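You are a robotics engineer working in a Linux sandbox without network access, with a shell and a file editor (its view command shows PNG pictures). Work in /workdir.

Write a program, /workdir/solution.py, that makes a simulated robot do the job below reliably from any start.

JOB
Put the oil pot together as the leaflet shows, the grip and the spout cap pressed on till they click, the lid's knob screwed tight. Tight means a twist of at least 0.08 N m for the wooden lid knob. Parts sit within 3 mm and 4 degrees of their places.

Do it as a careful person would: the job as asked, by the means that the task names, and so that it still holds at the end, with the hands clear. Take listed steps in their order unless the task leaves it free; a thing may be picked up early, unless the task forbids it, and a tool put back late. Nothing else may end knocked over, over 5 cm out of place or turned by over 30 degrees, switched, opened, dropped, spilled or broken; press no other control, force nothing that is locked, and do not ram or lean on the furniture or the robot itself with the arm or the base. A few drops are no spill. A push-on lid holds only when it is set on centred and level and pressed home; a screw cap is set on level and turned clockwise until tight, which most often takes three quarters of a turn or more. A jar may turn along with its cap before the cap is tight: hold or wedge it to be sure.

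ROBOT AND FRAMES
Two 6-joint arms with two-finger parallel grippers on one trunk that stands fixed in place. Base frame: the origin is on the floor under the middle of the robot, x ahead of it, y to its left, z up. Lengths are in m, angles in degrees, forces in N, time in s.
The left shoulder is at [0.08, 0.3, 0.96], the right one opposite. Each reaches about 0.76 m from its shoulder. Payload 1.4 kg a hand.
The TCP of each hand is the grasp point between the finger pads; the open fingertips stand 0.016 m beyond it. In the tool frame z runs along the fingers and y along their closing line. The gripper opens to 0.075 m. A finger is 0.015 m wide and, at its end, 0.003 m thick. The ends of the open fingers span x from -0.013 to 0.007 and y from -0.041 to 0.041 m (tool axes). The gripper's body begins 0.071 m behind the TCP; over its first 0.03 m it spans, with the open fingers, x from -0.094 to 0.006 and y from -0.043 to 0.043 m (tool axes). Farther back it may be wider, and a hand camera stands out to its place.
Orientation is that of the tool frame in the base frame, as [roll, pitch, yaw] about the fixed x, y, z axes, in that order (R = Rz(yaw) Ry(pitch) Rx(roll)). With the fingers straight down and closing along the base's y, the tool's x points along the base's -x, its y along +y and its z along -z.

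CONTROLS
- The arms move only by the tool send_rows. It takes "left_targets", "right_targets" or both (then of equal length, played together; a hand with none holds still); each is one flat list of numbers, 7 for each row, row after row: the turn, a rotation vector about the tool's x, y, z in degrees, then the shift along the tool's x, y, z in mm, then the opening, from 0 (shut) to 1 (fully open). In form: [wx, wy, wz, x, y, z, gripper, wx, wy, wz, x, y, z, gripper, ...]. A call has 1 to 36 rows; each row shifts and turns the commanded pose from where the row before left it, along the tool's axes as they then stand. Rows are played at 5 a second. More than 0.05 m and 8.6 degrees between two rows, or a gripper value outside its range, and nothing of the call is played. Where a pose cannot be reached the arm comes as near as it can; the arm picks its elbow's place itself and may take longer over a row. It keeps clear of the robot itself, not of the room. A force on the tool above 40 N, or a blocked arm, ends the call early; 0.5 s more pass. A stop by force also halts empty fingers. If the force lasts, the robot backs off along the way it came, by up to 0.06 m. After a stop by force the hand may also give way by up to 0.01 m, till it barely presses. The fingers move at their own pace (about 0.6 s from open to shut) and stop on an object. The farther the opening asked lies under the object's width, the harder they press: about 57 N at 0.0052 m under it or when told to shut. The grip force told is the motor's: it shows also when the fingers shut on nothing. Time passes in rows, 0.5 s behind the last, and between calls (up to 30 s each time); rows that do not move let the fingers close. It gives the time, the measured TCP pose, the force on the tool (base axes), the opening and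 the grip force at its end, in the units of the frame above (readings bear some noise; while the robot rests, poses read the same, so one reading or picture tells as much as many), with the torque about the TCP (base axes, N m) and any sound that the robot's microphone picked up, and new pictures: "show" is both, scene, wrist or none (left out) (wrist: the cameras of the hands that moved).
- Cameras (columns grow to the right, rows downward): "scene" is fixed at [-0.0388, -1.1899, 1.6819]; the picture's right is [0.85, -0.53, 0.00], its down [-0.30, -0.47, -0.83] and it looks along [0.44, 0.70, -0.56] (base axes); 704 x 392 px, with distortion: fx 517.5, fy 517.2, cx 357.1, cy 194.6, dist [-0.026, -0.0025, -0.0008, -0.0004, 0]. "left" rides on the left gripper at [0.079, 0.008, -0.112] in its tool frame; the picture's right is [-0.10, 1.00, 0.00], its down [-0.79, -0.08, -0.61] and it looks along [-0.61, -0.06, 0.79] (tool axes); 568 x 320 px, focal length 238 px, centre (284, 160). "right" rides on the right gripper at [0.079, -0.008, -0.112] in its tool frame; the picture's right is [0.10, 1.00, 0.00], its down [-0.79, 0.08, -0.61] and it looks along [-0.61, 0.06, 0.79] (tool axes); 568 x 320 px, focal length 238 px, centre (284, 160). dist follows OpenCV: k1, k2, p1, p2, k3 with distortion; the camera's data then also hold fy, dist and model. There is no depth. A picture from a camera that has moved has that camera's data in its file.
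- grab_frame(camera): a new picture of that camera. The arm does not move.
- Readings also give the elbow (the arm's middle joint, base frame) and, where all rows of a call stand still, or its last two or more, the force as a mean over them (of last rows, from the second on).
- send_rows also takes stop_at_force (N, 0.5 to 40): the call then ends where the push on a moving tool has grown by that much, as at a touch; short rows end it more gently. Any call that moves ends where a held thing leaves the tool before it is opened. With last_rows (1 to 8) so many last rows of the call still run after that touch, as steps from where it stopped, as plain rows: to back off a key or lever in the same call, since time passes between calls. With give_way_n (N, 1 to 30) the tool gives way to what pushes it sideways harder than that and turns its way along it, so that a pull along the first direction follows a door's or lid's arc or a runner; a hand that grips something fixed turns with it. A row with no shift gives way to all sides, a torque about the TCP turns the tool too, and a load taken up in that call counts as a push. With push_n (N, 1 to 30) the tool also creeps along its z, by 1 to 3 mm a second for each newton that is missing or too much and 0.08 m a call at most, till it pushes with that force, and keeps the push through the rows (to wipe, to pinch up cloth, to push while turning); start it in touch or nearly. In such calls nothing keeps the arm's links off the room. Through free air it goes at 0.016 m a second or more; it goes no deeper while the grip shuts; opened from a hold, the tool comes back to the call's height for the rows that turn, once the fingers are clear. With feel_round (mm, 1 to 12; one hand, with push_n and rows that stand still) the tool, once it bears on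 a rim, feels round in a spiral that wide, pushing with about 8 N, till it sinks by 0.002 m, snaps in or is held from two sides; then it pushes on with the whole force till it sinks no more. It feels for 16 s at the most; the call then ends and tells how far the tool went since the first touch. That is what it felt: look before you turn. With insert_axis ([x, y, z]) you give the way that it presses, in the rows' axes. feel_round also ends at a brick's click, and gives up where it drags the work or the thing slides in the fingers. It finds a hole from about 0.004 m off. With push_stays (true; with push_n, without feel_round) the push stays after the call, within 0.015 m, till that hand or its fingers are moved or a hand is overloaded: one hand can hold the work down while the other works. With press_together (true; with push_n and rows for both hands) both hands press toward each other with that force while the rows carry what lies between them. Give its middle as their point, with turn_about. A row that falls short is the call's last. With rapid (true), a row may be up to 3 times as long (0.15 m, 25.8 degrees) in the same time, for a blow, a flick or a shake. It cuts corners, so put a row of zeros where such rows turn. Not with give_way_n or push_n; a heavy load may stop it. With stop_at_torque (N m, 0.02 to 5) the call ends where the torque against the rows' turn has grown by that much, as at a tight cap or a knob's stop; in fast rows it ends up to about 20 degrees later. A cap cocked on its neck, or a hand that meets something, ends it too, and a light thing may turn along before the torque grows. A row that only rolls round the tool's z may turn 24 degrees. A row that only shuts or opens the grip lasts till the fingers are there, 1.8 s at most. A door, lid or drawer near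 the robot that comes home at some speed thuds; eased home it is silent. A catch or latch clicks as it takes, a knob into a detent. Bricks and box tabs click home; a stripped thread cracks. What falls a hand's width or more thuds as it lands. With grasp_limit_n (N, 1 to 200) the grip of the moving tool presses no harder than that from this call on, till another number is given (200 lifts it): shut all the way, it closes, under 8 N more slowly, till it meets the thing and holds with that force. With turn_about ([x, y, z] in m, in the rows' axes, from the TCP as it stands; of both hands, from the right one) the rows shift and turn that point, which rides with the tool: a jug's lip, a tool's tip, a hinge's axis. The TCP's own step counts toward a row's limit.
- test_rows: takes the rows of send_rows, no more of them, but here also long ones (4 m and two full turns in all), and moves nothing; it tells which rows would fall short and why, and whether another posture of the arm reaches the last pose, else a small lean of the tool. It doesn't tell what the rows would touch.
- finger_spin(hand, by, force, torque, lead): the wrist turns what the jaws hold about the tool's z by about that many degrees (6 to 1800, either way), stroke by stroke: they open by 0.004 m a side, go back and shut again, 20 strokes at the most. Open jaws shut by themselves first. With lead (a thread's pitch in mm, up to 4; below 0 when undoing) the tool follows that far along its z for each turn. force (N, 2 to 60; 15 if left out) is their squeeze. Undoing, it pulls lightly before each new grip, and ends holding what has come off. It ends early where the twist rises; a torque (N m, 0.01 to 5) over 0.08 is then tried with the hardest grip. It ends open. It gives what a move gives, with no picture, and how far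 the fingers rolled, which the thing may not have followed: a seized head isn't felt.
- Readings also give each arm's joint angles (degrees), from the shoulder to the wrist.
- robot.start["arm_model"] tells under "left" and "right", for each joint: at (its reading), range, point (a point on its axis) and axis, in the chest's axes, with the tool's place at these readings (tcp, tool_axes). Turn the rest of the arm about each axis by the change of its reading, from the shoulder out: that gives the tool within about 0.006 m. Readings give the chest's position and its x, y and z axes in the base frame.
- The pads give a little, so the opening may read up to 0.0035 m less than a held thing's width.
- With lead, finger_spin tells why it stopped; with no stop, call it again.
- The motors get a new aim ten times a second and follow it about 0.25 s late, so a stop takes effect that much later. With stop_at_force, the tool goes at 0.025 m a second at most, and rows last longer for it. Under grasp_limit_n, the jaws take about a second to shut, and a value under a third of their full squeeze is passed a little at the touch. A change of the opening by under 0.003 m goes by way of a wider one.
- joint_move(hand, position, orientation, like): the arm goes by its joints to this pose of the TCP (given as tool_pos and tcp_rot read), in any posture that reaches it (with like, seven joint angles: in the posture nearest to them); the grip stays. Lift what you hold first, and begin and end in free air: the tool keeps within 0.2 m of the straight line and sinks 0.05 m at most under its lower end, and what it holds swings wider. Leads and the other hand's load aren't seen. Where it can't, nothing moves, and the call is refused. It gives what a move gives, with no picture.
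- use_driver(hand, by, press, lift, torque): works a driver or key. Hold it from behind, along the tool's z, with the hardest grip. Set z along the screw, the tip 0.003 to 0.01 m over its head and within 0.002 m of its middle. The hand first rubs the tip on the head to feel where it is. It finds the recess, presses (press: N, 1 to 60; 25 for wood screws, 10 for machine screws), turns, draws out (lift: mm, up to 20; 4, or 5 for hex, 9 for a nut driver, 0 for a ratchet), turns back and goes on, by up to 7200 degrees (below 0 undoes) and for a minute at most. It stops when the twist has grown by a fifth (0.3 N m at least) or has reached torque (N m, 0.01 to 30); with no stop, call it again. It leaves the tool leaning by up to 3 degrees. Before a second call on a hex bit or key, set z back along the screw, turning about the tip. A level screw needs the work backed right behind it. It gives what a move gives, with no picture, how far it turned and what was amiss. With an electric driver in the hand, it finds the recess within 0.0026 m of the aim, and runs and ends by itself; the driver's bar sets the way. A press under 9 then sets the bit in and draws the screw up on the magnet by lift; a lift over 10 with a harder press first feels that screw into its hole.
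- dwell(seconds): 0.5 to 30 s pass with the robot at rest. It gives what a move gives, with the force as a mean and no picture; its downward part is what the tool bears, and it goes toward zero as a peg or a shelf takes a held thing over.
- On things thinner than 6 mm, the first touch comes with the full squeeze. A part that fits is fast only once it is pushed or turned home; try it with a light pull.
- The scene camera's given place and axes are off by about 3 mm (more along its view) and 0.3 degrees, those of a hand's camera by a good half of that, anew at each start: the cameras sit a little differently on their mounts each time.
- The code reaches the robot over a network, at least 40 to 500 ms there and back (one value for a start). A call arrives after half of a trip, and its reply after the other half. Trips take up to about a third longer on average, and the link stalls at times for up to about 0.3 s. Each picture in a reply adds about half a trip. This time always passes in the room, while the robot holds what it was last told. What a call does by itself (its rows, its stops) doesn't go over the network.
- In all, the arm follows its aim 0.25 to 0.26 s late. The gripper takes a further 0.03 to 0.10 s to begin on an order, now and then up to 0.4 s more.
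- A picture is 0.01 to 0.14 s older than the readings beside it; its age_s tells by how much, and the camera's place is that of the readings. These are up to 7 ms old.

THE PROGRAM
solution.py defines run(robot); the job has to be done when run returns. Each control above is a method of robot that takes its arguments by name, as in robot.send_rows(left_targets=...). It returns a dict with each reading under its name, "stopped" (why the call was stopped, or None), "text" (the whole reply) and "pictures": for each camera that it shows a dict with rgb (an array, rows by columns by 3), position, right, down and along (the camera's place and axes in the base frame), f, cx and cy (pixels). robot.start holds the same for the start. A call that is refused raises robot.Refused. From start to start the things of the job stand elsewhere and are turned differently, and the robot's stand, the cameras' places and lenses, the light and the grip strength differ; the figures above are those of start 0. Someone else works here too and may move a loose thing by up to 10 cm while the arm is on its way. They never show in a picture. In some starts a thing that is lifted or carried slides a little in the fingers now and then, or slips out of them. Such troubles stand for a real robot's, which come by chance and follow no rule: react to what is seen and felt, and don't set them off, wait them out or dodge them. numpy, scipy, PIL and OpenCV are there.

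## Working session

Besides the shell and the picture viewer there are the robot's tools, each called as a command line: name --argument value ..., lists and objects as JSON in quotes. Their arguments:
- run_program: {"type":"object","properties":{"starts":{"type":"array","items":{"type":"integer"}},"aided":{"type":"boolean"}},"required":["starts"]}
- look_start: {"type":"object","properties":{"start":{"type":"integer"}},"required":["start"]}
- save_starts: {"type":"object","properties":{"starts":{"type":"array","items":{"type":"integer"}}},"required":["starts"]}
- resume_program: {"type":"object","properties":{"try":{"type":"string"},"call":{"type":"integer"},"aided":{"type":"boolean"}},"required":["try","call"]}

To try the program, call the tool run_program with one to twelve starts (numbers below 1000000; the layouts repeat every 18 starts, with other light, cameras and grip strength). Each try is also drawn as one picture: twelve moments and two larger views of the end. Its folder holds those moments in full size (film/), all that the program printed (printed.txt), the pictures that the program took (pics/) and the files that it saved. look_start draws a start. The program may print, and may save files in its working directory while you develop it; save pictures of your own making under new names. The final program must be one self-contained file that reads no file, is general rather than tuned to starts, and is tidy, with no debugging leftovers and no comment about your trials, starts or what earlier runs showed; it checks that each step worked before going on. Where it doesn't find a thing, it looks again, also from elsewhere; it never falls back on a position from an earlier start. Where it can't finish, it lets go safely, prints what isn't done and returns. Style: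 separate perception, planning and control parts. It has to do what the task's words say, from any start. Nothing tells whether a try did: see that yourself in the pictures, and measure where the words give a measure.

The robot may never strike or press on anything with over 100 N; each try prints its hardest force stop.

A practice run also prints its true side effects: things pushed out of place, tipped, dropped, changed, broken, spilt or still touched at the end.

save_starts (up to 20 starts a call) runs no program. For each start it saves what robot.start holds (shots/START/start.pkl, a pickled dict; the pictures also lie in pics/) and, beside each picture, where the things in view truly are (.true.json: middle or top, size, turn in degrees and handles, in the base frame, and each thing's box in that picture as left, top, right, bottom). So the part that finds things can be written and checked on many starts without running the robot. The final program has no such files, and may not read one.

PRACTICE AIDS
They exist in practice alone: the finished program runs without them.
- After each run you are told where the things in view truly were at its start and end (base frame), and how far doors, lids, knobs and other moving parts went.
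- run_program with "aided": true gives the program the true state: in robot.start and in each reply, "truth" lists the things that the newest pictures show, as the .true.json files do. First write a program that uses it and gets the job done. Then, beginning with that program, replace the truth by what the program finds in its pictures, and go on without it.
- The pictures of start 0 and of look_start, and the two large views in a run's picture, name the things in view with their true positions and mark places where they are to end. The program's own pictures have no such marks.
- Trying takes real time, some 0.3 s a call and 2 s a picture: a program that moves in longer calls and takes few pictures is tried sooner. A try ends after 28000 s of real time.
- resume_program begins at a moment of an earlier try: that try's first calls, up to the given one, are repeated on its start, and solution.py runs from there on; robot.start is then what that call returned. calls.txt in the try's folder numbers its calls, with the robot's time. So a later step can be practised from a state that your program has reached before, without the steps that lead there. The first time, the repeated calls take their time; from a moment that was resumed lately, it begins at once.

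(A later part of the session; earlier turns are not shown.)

```bash
cd /workdir && cat src/h_job.py dev/spy.py dev/x2.py dev/x3.py dev/ov.py; ls runs
```

```text
# ======================================================================================
# Control: the job
# ======================================================================================

class Job:
    ATTEMPTS = 10
    TOUCH = 0.008  # lags of the hand
    PRESS = 0.045

    def __init__(self, robot):
        self.robot = robot
        self.scene = Scene({hand: Chain(robot.start, hand) for hand in HANDS})
        self.scene.note(robot.start)
        self.arms = {hand: Arm(robot, self.scene, hand) for hand in HANDS}
        self.done = []

    # Looking

    def picture(self, camera):
        picture = self.arms[camera].picture() if camera in HANDS else self.robot.grab_frame(camera=camera)["pictures"][camera]
        return self.scene.add_view(camera, picture)

    def look(self, camera):
        return self.scene.study(self.picture(camera))

    def rest_pose(self, hand):
        base = self.scene.chains[hand].base
        heading = np.sign(base[1]) * 20 * DEG
        return frame(base + rotation(UP * heading) @ [0.24, 0, 0.08], tool_axes(heading, 8 * DEG))

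    def park(self, hand):
        if length(self.arms[hand].error(self.rest_pose(hand))[:3]) > 0.03:
            self.arms[hand].travel(self.rest_pose(hand))

    def view_from(self, hand, target, distance, preference=lambda heading, lean: lean):
        """Brings the hand's camera to a view of the target. Tells whether there was one."""
        space = Space(self.scene, hand)
        for tool in itertools.islice(space.viewpoints(target, distance, FULL_OPENING, preference), 3):
            if space.route(tool, FULL_OPENING) is not None:
                self.arms[hand].travel(tool, FULL_OPENING)
                return True
        return False

    def survey(self):
        """Raises the hands, and finds the board and the parts."""
        scene = self.scene
        for hand, arm in self.arms.items():
            arm.follow([shifted(arm.pose, [-0.02, 0, max(0.95 - arm.pose[2, 3], 0)]), self.rest_pose(hand)])
        overview = self.picture("scene")
        scene.find_board()
        middle = 0.47 if scene.board is None else scene.board[:, 0].mean()
        for hand, arm in self.arms.items():
            base = scene.chains[hand].base
            reach = np.clip(middle - 0.14, 0.26, 0.36)
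            for turn, more in ((-20, 0.0), (10, 0.0), (40, 0.03)):
                heading = -np.sign(base[1]) * turn * DEG
                arm.travel(frame(base + rotation(UP * heading) @ [reach + more, 0, 0.07], tool_axes(heading, 8 * DEG)))
                self.picture(hand)
            self.park(hand)
        scene.find_board()
        if scene.board is None:
            raise Setback("the board is not in sight")
        for view in scene.views:
            scene.study(view)
            scene.seek_missing(view)
        scene.study(overview)
        scene.find_board()
        for name in list(scene.unturned):
            scene.found_at[name] = 0
            scene.find_turn(name)

    def locate(self, name):
        scene = self.scene
        if name in scene.unturned:
            scene.find_turn(name)
        if name in scene.missing() or name in scene.unturned:
            raise Setback(f"the {name} is not in sight")

    def check_unmoved(self, name, before):
        step = pose_to_step(inverse(before) @ self.scene.pose(name))
        if length(step * [1, 1, 1, 0.05, 0.05, 0.05]) > 0.012 or name in self.scene.unturned:
            raise Setback(f"the {name} has moved")

    # Taking

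    def take(self, name, carry):
        scene, arm, stop = self.scene, self.arms[carry.hand], taking_stop(self.scene, name)
        self.park(other_hand(arm.hand))
        arm.travel(raised(stop.pose @ carry.pick, stop.rise), stop.opening)
        clear = SHAPES[name].height - PINCHES[name].points[0, 2] + 0.012
        for height in (clear, 0.012):
            if not self.look(arm.hand).get(name):
                raise Setback(f"the {name} is not where it was")
            self.check_unmoved(name, stop.pose)
            tool = scene.pose(name) @ carry.pick
            arm.follow([raised(tool, height)], stride=0.012)
        arm.sink(tool, self.TOUCH, beyond=0.0)
        arm.ease()
        arm.settle(tool, 1.2 * MM, 2 * MM, 4)
        if length(arm.error(tool)[:3]) > 4 * MM:
            raise Setback(f"the fingers do not get round the {name}")
        arm.set_fingers(0.0, grasp_limit_n=40)
        if abs(arm.reading.opening - PINCHES[name].width) > 5 * MM:
            raise Setback(f"the fingers missed the {name}")
        scene.hand_over(name, arm.hand)
        scene.loosen(name, spread(1.5, 0.5, 1, 3))
        arm.rise(stop.rise)
        self.look(arm.hand)

    # Putting

    def approach(self, name, stop):
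        """Carries the held part to over the stop. Gives the turn that it has there about its own axis."""
        arm = self.arms[self.scene.carrier[name]]
        tool = stop.best((arm.hand, 0))[1]
        if tool is None:
            raise Setback(f"the {name} cannot be put down as it is held")
        arm.travel(raised(stop.pose @ tool, stop.rise))
        self.scene.slacken(name)
        return upright((0, 0, 0), yaw_of(tool @ self.scene.local[name]))

    def let_go(self, name, carrier, rise):
        arm = self.arms[self.scene.carrier[name]]
        arm.ease()
        self.scene.hand_over(name, carrier)
        arm.set_fingers(PINCHES[name].width + 2 * (RELEASE if name == "cartridge" else 0.005))
        arm.rise(rise)

    def put_down(self, name, pose):
        scene, arm = self.scene, self.arms[self.scene.carrier[name]]
        spin = self.approach(name, Stop(scene, name, pose, LIFT, RELEASE, holding(scene, name)))
        self.look(arm.hand)
        tool = pose @ spin @ inverse(scene.local[name])
        arm.follow([raised(tool, 0.012)], stride=0.012)
        arm.sink(tool, self.TOUCH)
        self.let_go(name, None, LIFT)
        scene.set_down(name, upright(np.r_[scene.pose(name)[:2, 3], BOARD_TOP], yaw_of(scene.pose(name))), 4)
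        self.look(arm.hand)

    def watch(self, arm, target):
        """Sets the other hand's camera to see the target from the side. Gives the cameras that watch it."""
        own = np.arctan2(-arm.pose[1, 0], -arm.pose[0, 0])
        found = self.view_from(other_hand(arm.hand), target, 0.24,
                               lambda heading, lean: 2 * np.cos(heading - own) ** 2 + 2 * abs(lean - 35 * DEG))
        return [arm.hand, other_hand(arm.hand)][:1 + found]

    def line_up(self, name):
        """Holds the part just over its seat. Gives the tool's pose with the part home, and the cameras that watch."""
        scene, arm, seat = self.scene, self.arms[self.scene.carrier[name]], SEATS[name]
        self.park(other_hand(arm.hand))
        pot = scene.pose("pot")
        spin = self.approach(name, seat_stop(scene, name, holding(scene, name)))
        scene.loosen("pot", spread(1, 0, 0, 0.5))
        self.look(arm.hand)
        self.check_unmoved("pot", pot)
        cameras = self.watch(arm, raised(seat_pose(scene, name), seat.depth)[:3, 3])
        for camera in cameras[1:]:
            self.look(camera)
        self.check_unmoved("pot", pot)
        tool = seat_pose(scene, name) @ spin @ inverse(scene.local[name])
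        if length(arm.error(raised(tool, seat.depth + 0.008))[:3]) > 0.012:
            arm.follow([raised(tool, seat.depth + 0.010)], stride=0.012)
        arm.settle(raised(tool, seat.depth + 0.006), 0.8 * MM, 2.5 * MM)
        return tool, cameras

    def put_on(self, name):
        scene, arm, seat = self.scene, self.arms[self.scene.carrier[name]], SEATS[name]
        tool, cameras = self.line_up(name)
        if name in ("grip", "cap"):
            arm.sink(tool, self.PRESS, sound="snap")
            if "snap" not in arm.sounds:
                raise Setback(f"the {name} did not click")
        elif name == "cartridge":
            space, opening = Space(scene, arm.hand, [name]), PINCHES[name].width + 2 * RELEASE
            short = max((height for height in np.arange(22) * MM if space.gap(raised(tool, height), opening) < 2 * MM), default=0)
            if arm.sink(raised(tool, short), self.TOUCH, beyond=0.0) + short > 0.026:
                raise Setback(f"the {name} does not go in")
        elif arm.sink(tool, self.TOUCH) > 3 * MM:
            raise Setback(f"the {name} does not go in")
        self.let_go(name, seat.carrier, max(seat.depth + arm.error(tool)[2], 0.03))
        scene.place(name, seat.carrier, frame(seat.foot), spread(1.5, 2, 1.5, 2))
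        scene.loosen("pot", spread(2, 0, 0, 1.5))
        for camera in cameras:
            self.look(camera)


import pickle, os, time, traceback
np.set_printoptions(suppress=True,linewidth=220,precision=1)
U=spread(1,1,1,1)
TN={'pot':'oil pot','cup':'filter cup','lid':'oil pot lid','strainer':'mesh strainer','cartridge':'charcoal cartridge','grip':'wooden grip','knob':'wooden lid knob','cap':'spout cap'}
MID={'pot':[7,0,50],'strainer':[0,-13.5,12.3],'cup':[0,0,39],'lid':[0,0,17.4],'cartridge':[0,0,21],'grip':[0,0,33],'knob':[0,0,13],'cap':[0,0,9]}
TRACE=[None]; T0=time.time()
def say(*a):
    if TRACE[0] is None: TRACE[0]=open('trace.txt','w')
    print(f'[{SPY.n} {SPY.t:.0f}s {time.time()-T0:.0f}r]',*a,file=TRACE[0],flush=True)
class Spy:
    def __init__(s): s.n=0; s.log=[]; s.truth={}; s.pics=[]; s.last=None; s.t=0
    def see(s,r):
        for th in r.get('truth') or []: s.truth[th['name']]=th
    def __getattr__(s,k):
        f=getattr(s.robot,k)
        if k in('start','Refused'): return f
        def call(**kw):
            r=f(**kw); s.n+=1; s.see(r); s.last=r
            s.log.append(dict(r,call=k,args=kw,n=s.n))
            odd=[l for l in r['text'].split('\n') if l.strip() and not l.startswith(('time_s','left_','right_','chest','truth','left joints allow','right joints allow'))]
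            if k!='grab_frame' and 'show' not in kw and (r['stopped'] or odd): say('  TEXT',{a:b for a,b in kw.items() if 'targets' not in a},r['stopped'],' | '.join(odd)[:700])
            if r.get('time_s'): s.t=r['time_s']
            return r
        return call
SPY=Spy()
def tdiff(scene,n):
    th=SPY.truth.get(TN[n])
    if th is None or n not in scene.local: return ''
    T=scene.pose(n); return f"err{(apply(T,np.array(MID[n])*MM)-th['centre'])*1000} tilt {tilt_of(T)/DEG:.1f}/{th['tilt']}"+(f" yaw {wrapped(yaw_of(T)-th['yaw']*DEG)/DEG:.1f}" if n in('pot','strainer') else '')
def wrap(cls,name,after=None,before=None):
    f=getattr(cls,name)
    def g(self,*a,**k):
        if before: before(self,*a,**k)
        r=f(self,*a,**k)
        if after: after(self,r,*a,**k)
        return r
    setattr(cls,name,g)
NOTES=[]
def _b(self,*a): self.last_fit=None; self.surprise=-1
def _a(self,r,view,name,*a):
    if self.last_fit: NOTES.append(f"{name[:4]}{'+' if r else '?' if r is None else '-'}%.2f/%d/%.1f/%.1f/%.0f"%(*self.last_fit,self.surprise))
wrap(Scene,'confirm',_a,_b)
def _a(self,r,view):
    say('look',self.views.index(view),view.camera,' '.join(NOTES).replace('0.','.')); NOTES.clear()
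    SPY.pics.append(dict(n=SPY.n,i=self.views.index(view),cam=view.camera,P={n:self.in_view(view,n)[0] for n in self.local},arms=(self.arms(view)[0].planes,self.arms(view)[0].first,self.arms(view)[1])))
wrap(Scene,'study',_a)
wrap(Scene,'search',lambda self,r,view,name,*a:self.last_sightings and say('  search',self.views.index(view),name,r,[(round(float(s),2),(p[:2,3]*1000).round().tolist()) for s,p in self.last_sightings[:2]],tdiff(self,name)))
wrap(Scene,'find_turn',lambda self,r,name:say('  turn',name,np.array(self.last_turn),tdiff(self,name)))
wrap(Arm,'settle',lambda self,r,goal,*a,**k:say('  settle',self.hand,r,self.error(goal)/U))
wrap(Arm,'set_fingers',lambda self,r,o,**k:say('  fingers',self.hand,round(o*1000,1),'->',round(self.reading.opening*1000,1),SPY.last[self.hand+'_gripper_force']))
wrap(Arm,'travel',lambda self,r,goal,*a:say('  travel',self.hand,goal[:3,3]*1000,'q',(self.reading.joints/DEG).round(),'err',self.error(goal)/U))
SINK=[]
wrap(Arm,'nudge',lambda self,r,*a,**k:SINK and SINK.append('%.1f,%.1f,%.1f L%.0f F%.0f'%(*(-self.error(SINK[0])[:3]*1000),self.lag[2]*1000,self.reading.force[2])))
def _a(self,r,*a,**k): say('  sink',round(r*1000,1),' | '.join(SINK[1:])); SINK.clear()
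def _b(self,goal,*a,**k): SINK[:]=[goal]
wrap(Arm,'sink',_a,_b)
def tr(job,*names):
    for n in names: th=SPY.truth.get(TN[n]); th and say('   TRUE',n,th['centre'],th['yaw'],th['tilt'],tdiff(job.scene,n),{k:v for k,v in th.items() if k not in('name','centre','size','yaw','tilt','foot_top_z','box')} or '')
wrap(Job,'take',lambda self,r,name,carry:say('took',name,carry.hand,'lean',round(180-tilt_of(carry.pick)/DEG),'inhand',pose_to_step(self.scene.local[name]@carry.pick)/U,tdiff(self.scene,name)))
wrap(Job,'line_up',lambda self,r,name:say('lined',name,tdiff(self.scene,name),'pot',tdiff(self.scene,'pot'),r[1]))
wrap(Job,'put_on',lambda self,r,name:(say('put',name,pose_to_step(frame(-SEATS[name].foot)@self.scene.local[name])/U),tr(self,name,'pot')))
SK=('mean','covariance','local','carrier','board','unturned','doubts')
def checkpoint(job,tag):
    sc=job.scene
    pickle.dump(dict(n=SPY.n,start={k:v for k,v in job.first.items() if k!='pictures'},scene={k:getattr(sc,k) for k in SK},slack={h:sc.readings[h].slack for h in HANDS},arms={h:(a.aim,a.opening) for h,a in job.arms.items()},extra=getattr(job,'extra',None)),open(f'ck_{tag}.pkl','wb')); say('CHECKPOINT',tag)
def begin(robot):
    SPY.robot=robot; SPY.see(robot.start); SPY.log.append(dict(robot.start,call='start',n=0))
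    if robot.start.get('time_s',1)>0:
        ck=pickle.load(open(open('/workdir/dev/resume.txt').read().strip(),'rb')); SPY.start=ck['start']; job=Job(SPY); job.first=ck['start']; SPY.n=ck['n']
        job.scene.note(SPY.dwell(seconds=0.5))
        for k,v in ck['scene'].items(): setattr(job.scene,k,v)
        for h,a in job.arms.items(): a.aim,a.opening=ck['arms'][h]; job.scene.readings[h].slack[:]=ck['slack'][h]
        job.extra=ck['extra']; job.resumed=True; job.scene.found_at={n:0 for n in SHAPES}
    else:
        job=Job(SPY); job.first=robot.start; job.resumed=False
    return job
def finish():
    pickle.dump((SPY.log,SPY.pics),open('spy.pkl','wb'))
def run(robot):
    job=begin(robot); sc=job.scene
    try:
        if not job.resumed: job.survey()
        for n in SHAPES: say(n,tdiff(sc,n))
        for name in SEATS:
            if sc.root(name)=='pot': continue
            checkpoint(job,name)
            for k in range(4):
                try:
                    job.locate('pot')
                    if sc.carrier[name] not in HANDS:
                        job.locate(name)
                        carry,mid=plan_step(sc,name)
                        job.take(name,carry)
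                        if mid is not None: job.put_down(name,mid); tr(job,name); continue
                    checkpoint(job,name+'_held')
                    if name=='knob':
                        job.extra=job.line_up(name); checkpoint(job,'knob_over')
                    else: job.put_on(name)
                    break
                except Setback as e:
                    say('SETBACK',e)
                    if 'moved' not in str(e): raise
    except Exception: traceback.print_exc(); say(traceback.format_exc())
    finish()
def about(tool,centre,a): return frame(centre)@upright((0,0,0),a)@frame(-centre)@tool
def run(robot):
    job=begin(robot); sc=job.scene
    try:
        tool,cams=job.extra; arm=job.arms[cams[0]]; H=arm.hand; ch=sc.chains[H]
        REL=[None,0]
        def T(tag,look=False):
            r=job.look(H) if look else SPY.grab_frame(camera=H); t=SPY.truth
            rel=t[TN['knob']]['yaw']-t[TN['lid']]['yaw']
            if REL[0] is not None: REL[1]+=wrapped((rel-REL[0])*DEG)/DEG
            REL[0]=rel
            say(tag,'REL',round(REL[1]),*[f"{n[:3]} {(np.array(t[TN[n]]['centre'])*1000).round().astype(int)} y{t[TN[n]]['yaw']:.0f}" for n in('lid','strainer','cup','pot')],t[TN['knob']]['foot_top_z'],t[TN['knob']]['centre'][2])
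        def pressed(pose,F):
            aim=sc.aim_for(H,pose); q=ch.solve(aim); P,J,_=ch.forward(q)
            return ch.forward(q-F*(J.T@np.r_[UP,np.cross(c,UP)])/np.array([80,80,80,40,10,10]))[0]@inverse(P)@aim
        def st(g): return '%.1f,%.1f,%.1f r%.1f,%.1f,%.1f L%.0f F%.0f M%.2f q56 %.2f %.2f'%(*-arm.error(g)/U,arm.lag[2]*1000,arm.reading.force[2],SPY.last[H+'_moment'][2],*((ch.solve(arm.reading.pose)-ch.solve(arm.aim))/DEG)[4:])
        h=arm.sink(tool,0.008); T('sunk'); job.park(cams[1])
        a=0; c=sc.pose('knob')[:3,3]; forces=[2,2,2,2,2,5,10,10,15]
        for stroke,F in enumerate(forces):
            out=[]; p0=about(arm.pose,c,-a*DEG); p0[:3,:3]=tool[:3,:3]; lo=-45 if F<6 else -30
            arm.move([pressed(about(p0,c,a*DEG),F)],stride=0.01); out.append(st(about(p0,c,a*DEG)))
            if F>3: say('press',F,out.pop())
            while a>lo+1:
                d=min(90 if F<3 else 15,a-lo)
                arm.move([pressed(about(p0,c,b*DEG),F) for b in np.arange(a-7.5,a-d-1,-7.5)]); a-=d
                out.append(f'{a}: '+st(about(p0,c,a*DEG)))
                if F>3: T(out.pop())
            if F<3: T(' | '.join(out))
            arm.move([pressed(about(p0,c,a*DEG),0.5)],stride=0.01)
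            sc.place('knob','lid',frame(SEATS['knob'].foot+UP*MM),spread(0.3,1,0.3,1)); arm.set_fingers(0.05)
            if stroke==len(forces)-1: break
            hi=45 if forces[stroke+1]<6 else 30
            arm.follow([raised(about(tool,c,b*DEG),0.002) for b in np.arange(a+7.5,hi+1,7.5)],rest=1); a=hi
            say('  back',st(raised(about(tool,c,a*DEG),0.002)))
            arm.set_fingers(0.0,grasp_limit_n=40)
        arm.follow([raised(about(tool,c,a*DEG),0.025)])
    except Exception: traceback.print_exc(); say(traceback.format_exc())
    finish()
exec(open('/workdir/dev/off.py').read())
def views(run):
    L,P=pickle.load(open(f'/workdir/runs/{run}/spy.pkl','rb'))
    shots=[r for r in L[1:] if r.get('pictures')]
    last=[r for r,nx in zip(shots,shots[1:]+[None]) if not(nx and nx['n']==r['n']+1 and list(nx['pictures'])==list(r['pictures']) and not any(p['n']==r['n'] for p in P))]
    out={}
    for p in P:
        r=last[p['i']]; v=View(p['cam'],r['pictures'][p['cam']],None); h=Hull.__new__(Hull); h.planes,h.first=p['arms'][:2]
        out[p['i']]=(v,p['P'],(h,p['arms'][2]))
    return out
if __name__=='__main__':
    V=views(sys.argv[1]); ims=[]
    for a in sys.argv[2:]:
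        i,*n=a.split(':'); v,P,arms=V[int(i)]
        S=3 if n else 1.4
        im=overlay(v,[(SHAPES[k],T) for k,T in P.items()],S,[arms]) if 'raw' not in n else cv2.resize(v.rgb.astype(np.uint8),None,fx=S,fy=S,interpolation=cv2.INTER_CUBIC)
        if n:
            c=v.project(apply(P[n[0]],UP*SHAPES[n[0]].height/2))*S; x=int(np.clip(c[0]-320,0,im.shape[1]-640)); y=int(np.clip(c[1]-260,0,im.shape[0]-520)); im=im[y:y+520,x:x+640]
        im=np.ascontiguousarray(im[::-1,::-1] if v.camera!='scene' else im); cv2.putText(im,a,(5,20),0,0.7,(255,0,255),2); ims.append(im)
    save(ims,'ov.png',3 if ims[0].shape[1]<700 and len(ims)>4 else 2)
002_start0
003_start4
004_start2
004_start5
005_start4
006_start4
007_start1
007_start3
007_start7
008_start1
009_start1
009_start11
009_start4
010_start1
011_start1
012_start1
```

View /workdir/start0/pics/000_scene.png

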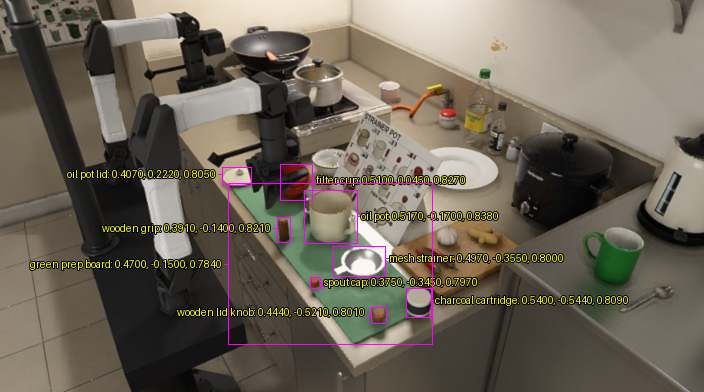

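```bash
cd /workdir && cat runs/012_start1/trace.txt | cut -c1-330; ls runs/012_start1; tail -30 runs/012_start1/printed.txt | cut -c1-400
```

```text
[277 541s 16r]   sink 2.6 -0.0,-0.2,7.6 L2 F2 | 0.2,0.3,4.0 L2 F1 | 1.2,0.9,3.2 L3 F2 | 0.4,1.2,3.1 L5 F3 | 0.7,1.0,3.0 L7 F3 | 1.7,0.3,2.6 L10 F-2
[278 541s 18r] sunk REL 0 lid [493  18 925] y-148 str [478  17 900] y-88 cup [491  17 871] y-112 pot [491  10 838] y-88 [0.935, 0.961] 0.948
[279 547s 30r]   travel left [285.5 382.1 999.2] q [-18.  -3. 103.  73.  90.  -2.] err [-2.5  1.5  2.2  0.5  0.2  0.5]
[282 550s 40r] 0.9,0.3,0.6 r0.0,0.0,-0.1 L11 F0 M0.01 q56 -0.08 0.07 | -45: 0.2,2.2,0.2 r0.5,-0.1,0.5 L10 F-2 M0.12 q56 0.05 -0.35 REL -43 lid [494  19 925] y-150 str [479  18 900] y-89 cup [491  17 871] y-112 pot [491  10 838] y-88 [0.935, 0.962] 0.949
[284 554s 45r]   fingers right 50.0 -> 50.3 0.1
[285 557s 48r]   back -1.2,1.3,2.1 r0.1,-0.3,0.1 L2 F-4 M-0.02 q56 0.10 0.05
[286 559s 51r]   fingers right 0.0 -> 32.9 39.0
[289 564s 66r] -0.2,0.6,-1.2 r-0.2,0.1,0.1 L8 F0 M0.12 q56 -0.42 -0.07 | -45: -0.8,1.2,-1.8 r0.0,0.6,0.7 L8 F-1 M0.08 q56 -0.10 -0.48 REL -122 lid [494  18 924] y-160 str [479  19 900] y-91 cup [491  17 871] y-112 pot [491  10 838] y-88 [0.935, 0.961] 0.948
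[291 567s 72r]   fingers right 50.0 -> 49.7 0.1
[292 570s 74r]   back -1.7,2.0,1.4 r-0.1,-0.1,-0.2 L1 F-6 M0.03 q56 0.28 0.51
[293 572s 78r]   fingers right 0.0 -> 32.4 37.9
[296 577s 93r] 0.3,0.8,-0.2 r0.1,-0.1,0.0 L10 F4 M-0.02 q56 -0.52 0.03 | -45: -0.8,2.2,-1.8 r-0.0,0.4,0.9 L8 F0 M0.15 q56 0.01 -0.63 REL -208 lid [494  19 924] y-164 str [479  19 900] y-93 cup [491  17 871] y-112 pot [491  10 838] y-88 [0.934, 0.961] 0.948
[298 580s 99r]   fingers right 50.0 -> 50.3 0.1
[299 584s 103r]   back -1.4,1.1,1.6 r0.0,-0.2,-0.1 L2 F-1 M-0.03 q56 0.23 0.31
[300 586s 106r]   fingers right 0.0 -> 32.9 38.5
[303 590s 119r] -0.3,-0.0,-1.1 r-0.1,0.3,0.0 L9 F-0 M0.06 q56 -0.61 -0.04 | -45: -2.1,1.6,-1.7 r0.2,0.3,0.7 L8 F-0 M0.15 q56 0.02 -0.44 REL -290 lid [494  18 925] y-171 str [479  20 900] y-96 cup [491  17 871] y-112 pot [491  10 838] y-88 [0.934, 0.96] 0.947
[305 593s 124r]   fingers right 50.0 -> 49.5 0.1
[306 597s 126r]   back -1.0,2.3,1.2 r-0.1,-0.1,0.0 L1 F-4 M-0.12 q56 0.22 0.23
[307 599s 130r]   fingers right 0.0 -> 32.1 38.1
[310 603s 148r] 0.2,0.6,0.0 r-0.0,0.1,0.0 L10 F5 M0.06 q56 -0.52 0.04 | -45: -0.7,1.1,-1.9 r0.3,0.2,0.7 L8 F1 M0.11 q56 -0.09 -0.54 REL -374 lid [493  19 925] y-177 str [479  20 900] y-97 cup [491  17 871] y-112 pot [491  10 838] y-88 [0.934, 0.96] 0.947
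[312 606s 155r]   fingers right 50.0 -> 50.2 0.1
[313 610s 158r]   back -0.7,2.3,2.3 r-0.0,-0.3,-0.3 L2 F-0 M-0.02 q56 0.39 0.55
[314 612s 161r]   fingers right 0.0 -> 32.9 39.6
[315 613s 166r] press 5 0.4,0.4,-0.8 r-0.1,-0.2,0.2 L23 F6 M0.00 q56 -1.22 -0.27
[317 614s 173r] 30: 0.7,1.3,-1.6 r-0.2,-0.1,0.5 L23 F7 M0.06 q56 -0.93 -0.47 REL -387 lid [493  20 925] y-178 str [478  21 901] y-97 cup [491  17 871] y-112 pot [492  10 838] y-88 [0.934, 0.96] 0.947
[319 616s 181r] 15: -0.0,0.9,-1.3 r-0.0,-0.2,0.7 L24 F9 M0.11 q56 -0.67 -0.60 REL -402 lid [493  20 924] y-178 str [479  21 900] y-97 cup [491  17 871] y-112 pot [492  10 838] y-88 [0.934, 0.96] 0.947
[321 618s 190r] 0: -1.1,1.8,-1.7 r-0.2,0.1,0.5 L24 F6 M0.13 q56 -0.03 -0.24 REL -417 lid [493  20 924] y-178 str [479  21 900] y-97 cup [491  17 871] y-112 pot [492  10 838] y-88 [0.934, 0.96] 0.947
[323 620s 199r] -15: -0.5,1.1,-2.4 r-0.2,0.2,0.7 L23 F-0 M-0.06 q56 0.16 -0.48 REL -432 lid [493  20 924] y-178 str [479  21 900] y-97 cup [491  17 871] y-112 pot [492  10 838] y-88 [0.934, 0.96] 0.947
[325 622s 207r] -30: -1.2,2.5,-1.7 r-0.0,0.4,0.7 L24 F8 M0.10 q56 0.42 -0.30 REL -447 lid [493  20 924] y-178 str [479  21 900] y-97 cup [491  17 871] y-112 pot [492  10 838] y-88 [0.934, 0.96] 0.947
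[327 624s 214r] -45: -1.3,2.6,-2.4 r0.0,0.2,1.3 L22 F0 M0.10 q56 0.68 -1.05 REL -461 lid [493  20 925] y-178 str [479  21 900] y-97 cup [491  17 871] y-112 pot [492  10 838] y-88 [0.934, 0.96] 0.947
[329 628s 222r]   fingers right 50.0 -> 49.7 0.1
[330 631s 226r]   back -2.0,1.8,0.7 r-0.0,-0.1,0.0 L1 F-5 M-0.06 q56 0.15 0.22
[331 633s 229r]   fingers right 0.0 -> 32.6 37.1
[332 635s 233r] press 10 0.1,-0.5,-2.5 r-0.2,0.1,-0.0 L47 F12 M0.01 q56 -1.61 -0.14
[334 637s 240r] 15: -1.3,0.1,-3.1 r0.1,0.4,0.5 L47 F6 M0.10 q56 -1.40 -0.38 REL -475 lid [491  21 924] y-179 str [478  21 900] y-97 cup [491  18 871] y-112 pot [492  10 838] y-89 [0.934, 0.96] 0.947
[336 639s 247r] 0: -2.0,0.6,-3.2 r-0.1,0.6,0.4 L47 F11 M0.11 q56 -0.38 -0.23 REL -490 lid [492  21 924] y-179 str [478  21 900] y-97 cup [491  18 871] y-112 pot [492  10 838] y-89 [0.934, 0.96] 0.947
[338 640s 253r] -15: -2.4,0.1,-3.3 r-0.0,0.6,0.8 L47 F6 M0.16 q56 0.24 -0.52 REL -505 lid [492  21 924] y-179 str [478  21 900] y-97 cup [492  18 871] y-112 pot [492  11 838] y-89 [0.934, 0.96] 0.947
[340 642s 260r] -30: -3.2,1.6,-3.4 r-0.1,1.0,0.9 L46 F6 M0.10 q56 1.01 -0.45 REL -520 lid [492  21 924] y-179 str [479  21 900] y-97 cup [492  18 871] y-112 pot [492  11 838] y-89 [0.934, 0.96] 0.947
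[342 646s 269r]   fingers right 50.0 -> 49.5 0.0
[343 649s 271r]   back -1.4,2.1,1.4 r0.0,-0.2,-0.2 L1 F-1 M-0.01 q56 0.31 0.47
[344 651s 274r]   fingers right 0.0 -> 32.4 34.4
[345 653s 279r] press 10 -0.1,-0.3,-2.9 r-0.2,0.1,-0.4 L46 F8 M0.05 q56 -1.41 0.24
[347 654s 284r] 15: -1.5,-0.0,-2.8 r-0.2,0.4,0.6 L47 F12 M0.11 q56 -1.19 -0.57 REL -534 lid [491  21 924] y-180 str [479  22 900] y-97 cup [492  18 871] y-112 pot [492  11 838] y-89 [0.934, 0.96] 0.947
[349 656s 291r] 0: -2.8,0.3,-3.3 r-0.2,0.7,0.6 L47 F8 M0.09 q56 -0.40 -0.35 REL -549 lid [491  22 924] y-180 str [479  22 900] y-97 cup [492  18 871] y-112 pot [492  11 838] y-89 [0.933, 0.96] 0.947
[351 658s 298r] -15: -3.6,0.9,-3.2 r0.0,0.5,1.0 L47 F12 M0.09 q56 0.22 -0.57 REL -564 lid [491  22 924] y-180 str [479  22 900] y-97 cup [492  18 871] y-112 pot [492  11 838] y-89 [0.933, 0.96] 0.946
[353 660s 304r] -30: -3.7,1.3,-3.7 r-0.1,1.2,1.1 L46 F6 M0.07 q56 0.65 -0.65 REL -579 lid [492  22 924] y-180 str [479  22 900] y-97 cup [492  18 871] y-112 pot [492  11 838] y-89 [0.933, 0.959] 0.946
[355 664s 315r]   fingers right 50.0 -> 49.7 0.1
[356 667s 317r]   back -1.0,2.2,1.5 r-0.2,-0.3,0.1 L2 F-1 M-0.04 q56 0.39 0.11
[357 669s 320r]   fingers right 0.0 -> 32.1 37.4
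[358 671s 328r] press 15 -0.3,-0.3,-4.5 r-0.5,0.2,-0.3 L68 F14 M0.10 q56 -2.26 0.08
[360 673s 335r] 15: -1.1,1.2,-4.6 r-0.2,0.7,0.3 L69 F16 M0.11 q56 -1.61 -0.15 REL -594 lid [492  22 924] y180 str [479  22 900] y-97 cup [492  18 871] y-112 pot [492  11 838] y-89 [0.933, 0.959] 0.946
[362 675s 343r] 0: -2.2,1.8,-4.8 r-0.1,0.8,0.4 L70 F17 M0.12 q56 -0.40 -0.06 REL -608 lid [492  22 924] y179 str [479  22 900] y-97 cup [492  18 871] y-112 pot [493  11 838] y-89 [0.933, 0.959] 0.946
[364 676s 353r] -15: -3.3,2.7,-5.2 r-0.0,0.9,1.0 L69 F13 M0.14 q56 0.52 -0.44 REL -623 lid [493  22 924] y179 str [479  22 900] y-97 cup [492  19 871] y-112 pot [493  11 838] y-89 [0.933, 0.959] 0.946
[366 678s 362r] -30: -3.4,3.0,-5.5 r0.2,0.9,1.1 L68 F13 M0.07 q56 1.65 -0.50 REL -637 lid [493  22 924] y179 str [480  22 900] y-97 cup [492  19 871] y-112 pot [493  11 838] y-89 [0.933, 0.959] 0.946
[368 683s 375r]   fingers right 50.0 -> 50.2 0.1
calls.txt
film
film.png
pics
printed.txt
solution.py
spy.pkl
trace.txt
```

```bash
cd /workdir && cat runs/009_start1/trace.txt | cut -c1-260 | tail -130
```

```text
[67 157s 184r] took cap left lean 35 inhand [-1.7  0.3  0.   0.5  0.6 -0.1] err[-0.1  0.7 -0.5] tilt 0.8/0
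[67 157s 184r] CHECKPOINT cap_held
[68 162s 192r]   travel left [485.5 103.4 921.8] q [26. 23. 94. 28. 91. -2.] err [ 1.9  2.8 -2.8  0.3  0.4  0.2]
[69 163s 195r] look 17 left pot+.70/204/.9/.8/1 cup+.98/120/1.0/.1/0 stra+.77/64/.9/.8/0 grip?.41/9/1.0/.1/-1 cap+.97/30/1.0/1.0/0
[70 170s 203r]   travel right [ 411.6  -31.7 1036.6] q [ 34.  15.  78.  51.  76. -16.] err [ 2.1  0.8  0.3  0.1 -0.1  0.4]
[71 171s 205r] look 18 right pot+.86/132/.7/.4/1 cup+.95/63/1.0/.8/0
[73 174s 208r]   settle left True [-0.3  0.4 -1.7  0.2  0.  -0.1]
[73 174s 208r] lined cap err[ 0.3  2.1 -1.1] tilt 0.2/1 pot err[-1.7  1.3 -0.1] tilt 0.0/0 yaw 0.6 ['left', 'right']
[87 189s 235r]   TEXT {} None heard: snap
[87 190s 235r]   sink -3.2 0.9,-1.1,13.2 L4 F4 | 1.2,-0.4,7.4 L4 F2 | 1.3,-0.6,4.5 L5 F1 | 1.2,-0.4,2.6 L5 F0 | 1.2,-0.2,1.2 L6 F1 | 1.4,-0.4,-0.4 L6 F1 | 1.8,-1.3,-1.0 L9 F2 | 2.1,-0.8,-0.8 L12 F3 | 2.0,-0.8,-1.2 L14 F2 | 2.4,-0.6,-1.5 L17 F5 | 2.4,-0.7,-1.7 
[89 193s 240r]   fingers left 31.8 -> 32.2 0.0
[91 196s 244r] look 19 left pot+.72/211/.8/1.0/9 cup+.98/133/.9/.3/1 stra+.78/63/.9/.8/0 grip?.37/7/1.0/.0/-1 cap+.91/50/1.0/1.0/1
[92 198s 246r] look 20 right pot+.85/112/.8/.4/0 cup+.99/66/1.0/.5/1
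[92 198s 246r] put cap [ 0.5  0.6 -1.  -0.7 -0.1 -0. ]
[92 198s 246r]    TRUE cap [0.489, 0.101, 0.879] -74.0 0 err[-0.7  1.7 -0.8] tilt 0.7/0 
[92 198s 246r]    TRUE pot [0.491, 0.01, 0.838] -88.0 0 err[-0.5  2.1 -0.1] tilt 0.0/0 yaw -0.2 
[92 198s 246r] CHECKPOINT cup
[93 205s 251r]   travel right [ 285.5 -382.1  999.2] q [-20.  -5. 104.  72.  90.   2.] err [-1.5 -1.8 -0.3 -0.2  0.3 -0.7]
[94 209s 254r]   travel left [499.5 261.5 920.3] q [ 6. 26. 87. 43. 93.  3.] err [-0.1  3.  -0.5  0.2  0.3  0.2]
[95 210s 256r] look 21 left pot+.85/100/1.0/.1/2 cup+.95/149/1.0/.9/4 cap+1.00/44/1.0/1.0/2
[97 213s 260r] look 22 left pot+.80/99/1.0/.1/2 cup+.84/153/1.0/1.0/0 cap+1.00/35/1.0/1.0/0
[102 220s 268r]   sink -0.5 -0.6,-1.6,9.4 L3 F1 | 0.5,-0.4,4.3 L3 F1 | 0.1,-0.4,3.4 L4 F0 | -0.7,0.5,-0.5 L2 F-0
[102 220s 268r]   settle left True [ 0.7 -0.5  0.5 -0.1 -0.1 -0. ]
[103 222s 270r]   fingers left 0.0 -> 2.9 35.2
[105 226s 277r] look 23 left pot+.80/110/1.0/.1/0 cup+.82/171/1.0/1.0/6 cap+1.00/63/1.0/1.0/1
[105 226s 277r] took cup left lean 25 inhand [ 2.5  0.6 -2.3  0.4  0.  -0.3] err[-2.3  2.6 -0.1] tilt 2.2/2
[105 226s 277r] CHECKPOINT cup_held
[106 231s 284r]   travel left [500.7  68.2 981.2] q [29. 42. 48. 67. 96.  8.] err [ 2.1 -3.5  3.2 -0.3 -0.5  0.1]
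[107 232s 287r] look 24 left pot+.84/67/.7/.2/2 cup+.84/176/1.0/1.0/1 stra+.99/73/1.0/.8/0 cap+1.00/36/1.0/.7/0
[108 238s 296r]   travel right [ 447.7  -78.6 1009.3] q [ 24.  19.  78.  53.  67. -33.] err [ 0.7  1.3 -2.1  0.1  0.   0.3]
[109 239s 298r] look 25 right pot+.92/127/.9/.5/2 cup+.80/145/1.0/1.0/3 grip+1.00/12/.0/.0/0
[112 243s 303r]   settle left True [ 0.3  0.5  1.9 -0.1 -0.2  0. ]
[112 243s 303r] lined cup err[-1.5  1.6  1.4] tilt 0.2/0 pot err[-0.8  2.1 -0.1] tilt 0.0/0 yaw 0.0 ['left', 'right']
[130 263s 334r]   sink 1.4 -1.0,-0.2,55.7 L-8 F-3 | -0.6,-0.3,49.0 L-9 F4 | -0.5,0.5,43.6 L-8 F2 | 0.2,-0.4,37.8 L-8 F-1 | 0.1,0.9,32.1 L-8 F-5 | 1.1,-1.0,30.4 L-4 F2 | -1.2,0.1,21.7 L-6 F-3 | 0.6,-0.5,18.8 L-3 F0 | -1.0,0.1,11.3 L-5 F0 | 0.4,-0.8,7.2 L-3 F0 |
[132 266s 341r]   fingers left 11.5 -> 11.6 0.0
[134 270s 345r] look 26 left pot?.34/26/.0/.0/-1 cup+.97/145/1.0/.9/2 stra+.80/81/1.0/1.0/1 grip+.94/31/.9/.3/0 cap+1.00/42/1.0/.7/0
[135 271s 348r] look 27 right pot+.52/51/1.0/.2/7 cup+.85/117/1.0/.9/17 grip+1.00/12/.0/.0/5
[135 271s 348r] put cup [ 0.5  0.3  2.5  0.1  0.3 -0. ]
[135 271s 348r]    TRUE cup [0.492, 0.016, 0.871] -112.0 0 err[-1.9  2.4  0.8] tilt 0.3/0 
[135 271s 348r]    TRUE pot [0.491, 0.01, 0.838] -88.0 0 err[-0.8  2.1 -0.1] tilt 0.0/0 yaw -0.1 
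[135 271s 348r] CHECKPOINT cartridge
[136 278s 352r]   travel left [285.5 382.1 999.2] q [-18.  -3. 103.  73.  91.  -2.] err [-2.1 -0.4  1.6 -0.1  0.2  0.1]
[137 282s 355r]   travel right [ 407.1 -346.3  920.1] q [-10.   1. 120.  29.  85.  -6.] err [ 0.7 -1.6  0.9 -0.4 -0.5 -0.5]
[138 283s 357r] look 28 right pot?.43/27/1.0/.1/-1 cup+.89/39/.0/.0/4 cart+.96/110/1.0/.7/3 stra+.65/91/1.0/1.0/2 grip+.85/62/1.0/1.0/1 knob+1.00/31/.8/.1/0
[140 287s 361r] look 29 right pot?.37/14/1.0/.1/-1 cup?.80/8/.0/.0/-1 cart+.93/218/1.0/1.0/4 stra+.53/72/.9/1.0/1 grip+.91/59/1.0/.9/1 knob+.99/100/1.0/1.0/1
[145 293s 365r]   sink 0.0 -0.1,1.2,8.8 L3 F3 | 0.3,-0.1,4.2 L3 F2 | -0.1,0.2,2.7 L3 F2 | -0.3,0.4,0.0 L3 F1
[145 293s 365r]   settle right True [ 0.3 -0.4 -0.   0.   0.  -0. ]
[146 295s 367r]   fingers right 0.0 -> 54.8 39.5
[148 300s 375r] look 30 right pot?.36/19/1.0/.1/-1 cup+.72/26/.0/.0/0 cart+.61/132/.9/1.0/2 stra+.65/92/1.0/1.0/4 grip+.86/63/1.0/1.0/0 knob+1.00/45/1.0/.5/1
[148 300s 375r] took cartridge right lean 30 inhand [-0.9 -1.4  0.3 -0.1  0.7  0.2] err[1.  1.4 0.1] tilt 1.7/1
[148 300s 375r] CHECKPOINT cartridge_held
[149 306s 382r]   travel right [486.2  15.3 971.4] q [ 35.  41.  53.  55.  83. -10.] err [ 0.9  0.7  0.5  0.2 -0.   0.3]
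[150 307s 385r] look 31 right cup+.96/89/1.0/.5/0 cart+.78/169/1.0/1.0/0 cap+1.00/19/1.0/.4/0 lid+.57/51/1.0/1.0/0
[151 314s 393r]   travel left [ 360.4  103.7 1065.9] q [33. -1. 91. 56. 90. -3.] err [ 1.4 -2.1  0.7 -0.  -0.4 -0.2]
[152 315s 395r] look 32 left pot+.51/54/.9/.4/2 cup+.85/77/1.0/.7/5 cart+.66/63/1.0/.5/1 stra+.69/50/1.0/1.0/0 grip+.72/26/.9/.8/0 knob+1.00/33/.9/1.0/0 cap+1.00/25/1.0/1.0/0
[159 323s 405r]   settle right True [ 0.7 -0.2  0.8  0.1  0.  -0.2]
[159 323s 405r] lined cartridge err[-1.5  2.  -1.4] tilt 0.1/0 pot err[-1.2  2.4 -0.2] tilt 0.0/0 yaw -0.1 ['right', 'left']
[174 341s 432r]   sink 0.7 -0.1,-0.4,63.3 L-6 F-0 | 0.8,0.5,60.5 L-3 F4 | -0.7,-0.7,49.5 L-8 F3 | -0.5,0.1,43.9 L-8 F2 | 0.2,0.1,39.0 L-6 F2 | 0.4,0.7,32.8 L-7 F2 | 0.5,-0.5,26.9 L-7 F1 | 0.3,0.1,21.8 L-6 F-0 | 1.0,0.4,20.8 L-0 F1 | -0.8,-0.4,13.9 L-1 F-1 | 0.
[175 342s 434r]   fingers right 59.8 -> 59.8 0.1
[177 346s 438r] look 33 right cup+.88/148/.9/.5/3 cart+.77/73/.8/.7/2 cap+1.00/15/1.0/.2/1 lid+.54/51/1.0/1.0/1
[178 347s 440r] look 34 left pot+.62/53/.9/.4/2 cup+.87/97/1.0/.7/6 cart+.90/26/1.0/.3/2 stra+.69/50/1.0/1.0/1 grip+.77/27/1.0/.8/1 knob+.97/32/.9/1.0/0 cap+1.00/26/1.0/1.0/1
[178 347s 440r] put cartridge [-0.8  1.2  2.1  0.2  0.3  0. ]
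[178 347s 440r]    TRUE cartridge [0.492, 0.018, 0.857] -56.0 0 err[-1.6  1.9 -0.5] tilt 0.7/0 
[178 347s 440r]    TRUE pot [0.491, 0.01, 0.838] -88.0 0 err[-2.   2.6 -0.2] tilt 0.0/0 yaw -0.3 
[178 347s 440r] CHECKPOINT strainer
[179 354s 448r]   travel left [285.5 382.1 999.2] q [-19.  -3. 103.  73.  91.  -2.] err [-2.3 -0.4  1.3  0.   0.4  0.5]
[180 358s 451r]   travel right [ 426.3 -189.1  920.5] q [ 18.  16. 100.  44.  96.  20.] err [ 1.3 -3.5  2.6  0.2 -0.4 -0.4]
[181 359s 452r] look 35 right pot+.54/98/.9/.7/4 cup+.91/105/1.0/.6/8 stra+.80/109/1.0/1.0/2 grip+.96/78/1.0/1.0/4
[183 363s 457r] look 36 right pot-.48/77/.9/.7/-1 cup+.76/95/1.0/.2/9 stra+.68/65/1.0/.6/2 grip+.91/68/1.0/1.0/6 knob+.95/56/1.0/.7/0
[188 370s 465r]   sink -0.1 0.4,1.8,8.8 L3 F1 | -0.0,1.5,4.5 L3 F3 | 0.1,0.1,2.7 L3 F0 | -0.2,-0.2,-0.1 L3 F2
[188 370s 465r]   settle right True [0.2 0.2 0.1 0.  0.  0.2]
[189 372s 466r]   fingers right 0.0 -> 21.1 37.5
[191 377s 473r] look 37 right pot+.60/93/.9/.6/1 cup+.88/94/1.0/.4/4 stra?.16/7/1.0/.3/-1 grip+.99/82/1.0/1.0/0 knob?1.00/9/.0/.0/-1
[191 377s 473r] took strainer right lean 20 inhand [-0.2  0.3 -0.7  0.1  0.   0.1] err[-0.6  2.3  0.2] tilt 1.8/2 yaw -0.5
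[191 377s 473r] CHECKPOINT strainer_held
[192 382s 482r]   travel right [412.7  15.8 951.1] q [ 43.  39.  58.  66. 102.  42.] err [ 0.6  1.3  1.6  0.1 -0.6 -0. ]
[193 383s 485r] look 38 right pot+.70/121/1.0/.5/2 cup+.93/100/.9/.4/6 stra?.05/2/1.0/.3/-1 grip+.96/72/1.0/1.0/0 cap+1.00/36/1.0/1.0/0
[194 389s 494r]   travel left [460.1 154.7 992. ] q [  6.  19.  89.  50.  40. -64.] err [ 0.7 -2.1  1.  -0.3 -0.2 -0.4]
[195 390s 496r] look 39 left pot?.25/21/1.0/.3/-1 cup+.77/99/1.0/.5/4 stra-.16/21/.7/1.0/-1 cap+1.00/35/1.0/.7/3
[197 393s 499r]   settle right True [-0.2 -0.1 -1.   0.1 -0.1 -0.1]
[197 393s 499r] lined strainer err[-1.9  2.3 -0.3] tilt 0.1/0 yaw -0.5 pot err[-2.2  2.9 -0.2] tilt 0.0/0 yaw -0.6 ['right', 'left']
[209 407s 523r]   sink 0.6 -0.4,0.8,23.8 L0 F3 | -1.4,0.3,14.5 L-3 F1 | 0.3,1.1,8.5 L-3 F-0 | -0.2,0.7,3.2 L-4 F1 | 0.3,0.5,1.7 L-4 F1 | 0.5,0.2,1.6 L-2 F2 | -0.1,0.5,1.5 L0 F4 | 0.4,0.3,1.0 L2 F2 | 0.2,0.6,0.6 L4 F-3 | 0.3,0.3,0.9 L6 F2 | 0.4,0.4,0.8 L8 F4 | 
[211 410s 530r]   fingers right 32.4 -> 32.2 0.0
[213 413s 534r] look 40 right pot+.77/121/1.0/.5/1 cup+.53/65/1.0/.2/3 stra-.49/50/.9/.6/-1 grip+.98/79/1.0/1.0/1 cap+1.00/36/1.0/1.0/0
[214 414s 536r] look 41 left pot?.26/21/1.0/.3/-1 cup+.90/91/1.0/.3/6 stra-.37/52/1.0/.8/-1 cap+1.00/34/1.0/.7/4
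[214 414s 536r] put strainer [0. 0. 0. 0. 0. 0.]
[214 414s 536r]    TRUE strainer [0.477, 0.017, 0.9] -88.0 0 err[-1.8  2.3 -1.4] tilt 0.8/0 yaw -0.7 
[214 414s 536r]    TRUE pot [0.491, 0.01, 0.838] -88.0 0 err[-1.8  3.  -0.2] tilt 0.0/0 yaw -0.7 
[214 414s 536r] CHECKPOINT lid
[215 422s 543r]   travel right [ 285.5 -382.1  999.2] q [-20.  -5. 104.  72.  91.   3.] err [-1.8  0.5 -0.9  0.5 -0.   0. ]
[216 427s 548r]   travel left [397.1 399.3 920.2] q [-15.   7. 112.  37.  89.  -6.] err [-0.7  2.3  2.3  0.5 -0.3  0.6]
[217 428s 550r] look 42 left lid+.97/97/1.0/.5/1
[219 432s 554r] look 43 left lid+.98/169/1.0/1.0/3
[224 439s 559r]   sink -0.9 0.7,-1.6,7.2 L1 F1 | -0.3,-0.5,4.5 L2 F1 | 0.1,-0.1,3.0 L3 F0 | -1.2,-0.7,-0.9 L1 F1
[225 440s 559r]   settle left True [ 1.1 -0.3  1.5  0.1 -0.4 -0.1]
[226 442s 562r]   fingers left 0.0 -> 23.0 34.7
[228 447s 568r] look 44 left lid+.93/168/1.0/1.0/1
[228 447s 568r] took lid left lean 25 inhand [-0.9 -0.7 -1.1  0.1 -0.9  0.2] err[-3.9  1.5 -0.5] tilt 0.4/1
[228 447s 568r] CHECKPOINT lid_held
[229 454s 576r]   travel left [483.3  24.2 956.9] q [33. 44. 49. 64. 89. -4.] err [ 2.1 -1.6  1.7 -0.1 -0.6  0. ]
[230 455s 579r] look 45 left pot+1.00/24/1.0/.0/1 cup+.82/45/.9/.2/1 stra+.79/87/.6/.3/2 knob+1.00/50/.9/1.0/1 cap+1.00/32/1.0/.1/1 lid+.79/143/1.0/1.0/5
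[231 460s 587r]   travel right [ 392.7 -102.7 1067.9] q [ 27.   4.  83.  57.  76. -17.] err [ 0.4  0.7  0.2  0.1 -0.2  0.4]
[232 462s 589r] look 46 right pot+.73/44/1.0/.4/0 cup+.84/42/1.0/.3/0 stra-.67/47/.3/.4/-1 grip+1.00/23/1.0/.2/3 lid+.73/63/1.0/.9/3
[234 464s 592r]   settle left True [-0.3 -0.1  1.5 -0.2 -0.1  0.1]
[234 464s 592r] lined lid err[-2.8  2.  -0. ] tilt 0.3/1 pot err[-1.5  2.1 -0.2] tilt 0.0/0 yaw -0.5 ['left', 'right']
[245 476s 630r]   sink 1.1 -0.4,0.6,3.1 L-8 F-2 | -0.3,-0.7,2.8 L-7 F0 | 0.1,-1.2,2.5 L-5 F4 | 0.1,-1.0,1.9 L-4 F2 | 0.3,-0.8,1.7 L-2 F3 | 0.4,-0.6,1.8 L0 F1 | 0.6,-0.3,1.6 L2 F3 | 0.7,-0.0,1.5 L4 F4 | 0.8,-0.1,1.4 L6 F4 | 0.5,-0.3,0.9 L7 F2 | 0.9,0.0,1.1 L10 
[247 481s 641r]   fingers left 33.4 -> 32.7 0.1
[249 484s 646r] look 47 left cup+.88/28/1.0/.1/0 stra+.85/61/1.0/.1/1 grip+.92/24/1.0/.2/0 knob+.98/48/1.0/1.0/0 lid+.83/151/1.0/1.0/2
[250 485s 648r] look 48 right pot+.90/43/1.0/.4/0 cup+.87/46/1.0/.2/0 stra+.72/46/1.0/.1/3 grip+1.00/23/1.0/.2/1 cap?.75/6/1.0/.1/-1 lid+.55/51/1.0/1.0/8
[250 485s 648r] put lid [ 1.   0.6  2.5 -0.3 -0.2  0. ]
[250 485s 648r]    TRUE lid [0.492, 0.016, 0.924] -148.0 0 err[-2.6  1.8  0.5] tilt 0.2/0 
[250 485s 648r]    TRUE pot [0.491, 0.01, 0.838] -88.0 0 err[-1.5  2.1 -0.2] tilt 0.0/0 yaw -0.2 
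[250 485s 648r] CHECKPOINT knob
[251 492s 655r]   travel left [285.5 382.1 999.2] q [-18.  -3. 102.  73.  91.  -2.] err [-2.8  0.6  1.8  0.3  0.4  0.2]
[252 496s 660r]   travel right [ 368.8 -249.4  919.8] q [  9. -12. 133.  23.  89.   0.] err [ 0.2 -3.9 -0.4 -0.1 -0.3 -0.5]
[253 497s 662r] look 49 right pot-.46/71/1.0/.9/-1 cup+.78/73/1.0/.4/1 stra?.23/10/.5/.2/-1 grip+.90/57/1.0/1.0/1 knob+1.00/52/1.0/.7/1 lid-.23/29/.8/1.0/-1
[255 502s 667r] look 50 right pot-.48/76/1.0/1.0/-1 cup+.63/44/1.0/.4/6 stra?.25/8/.4/.3/-1 grip+.97/32/.9/.5/3 knob+1.00/88/1.0/1.0/2 lid-.36/30/.6/.5/-1
[260 508s 675r]   sink 0.6 0.0,2.0,9.4 L3 F2 | -1.0,1.2,4.4 L3 F0 | 0.2,0.3,1.1 L2 F2 | 0.5,-0.1,0.6 L3 F2
[260 508s 675r]   settle right True [-0.5  0.1 -0.6 -0.   0.1  0.1]
[261 511s 678r]   fingers right 0.0 -> 32.1 35.0
[263 516s 685r] look 51 right pot-.47/70/.9/.9/-1 cup+.67/43/.9/.5/0 stra?.33/18/.7/.2/-1 grip+.94/58/1.0/1.0/0 knob+.83/52/1.0/1.0/0 lid-.27/33/.8/.9/-1
[263 516s 685r] took knob right lean 35 inhand [-0.3 -0.1  0.3  0.2  0.3 -0.1] err[-0.1  1.8 -0.2] tilt 1.0/1
[263 516s 685r] CHECKPOINT knob_held
[264 522s 694r]   travel right [481.6  11.9 979.9] q [36. 33. 65. 44. 89.  2.] err [-0.3 -0.8 -2.  -0.3  0.1  0.1]
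[265 523s 696r] look 52 right cup+.90/18/.0/.0/0 stra+.66/38/.0/.0/45 knob+.58/39/.8/1.0/0 cap+.88/15/1.0/.2/9 lid+.84/135/1.0/1.0/26
[266 529s 705r]   travel left [ 386.7  134.  1097.1] q [ 23.   5.  77.  66.  76. -24.] err [ 0.9 -2.5  1.1  0.1 -0.1 -0.6]
[267 530s 708r] look 53 left pot?.38/19/1.0/.2/-1 cup+.98/48/.9/.2/1 stra+.72/47/1.0/.1/5 grip+.94/16/1.0/.1/0 knob+.89/17/.5/.1/5 cap+1.00/14/1.0/.3/1 lid-.45/42/1.0/1.0/-1
[270 533s 714r]   settle right True [ 0.5 -0.2  0.4  0.2 -0.1 -0.1]
[270 533s 714r] lined knob err[-2.3  2.6  0.3] tilt 0.2/1 pot err[-0.8  2.5 -0.2] tilt 0.0/0 yaw -0.3 ['right', 'left']
[270 533s 714r] CHECKPOINT knob_over
```

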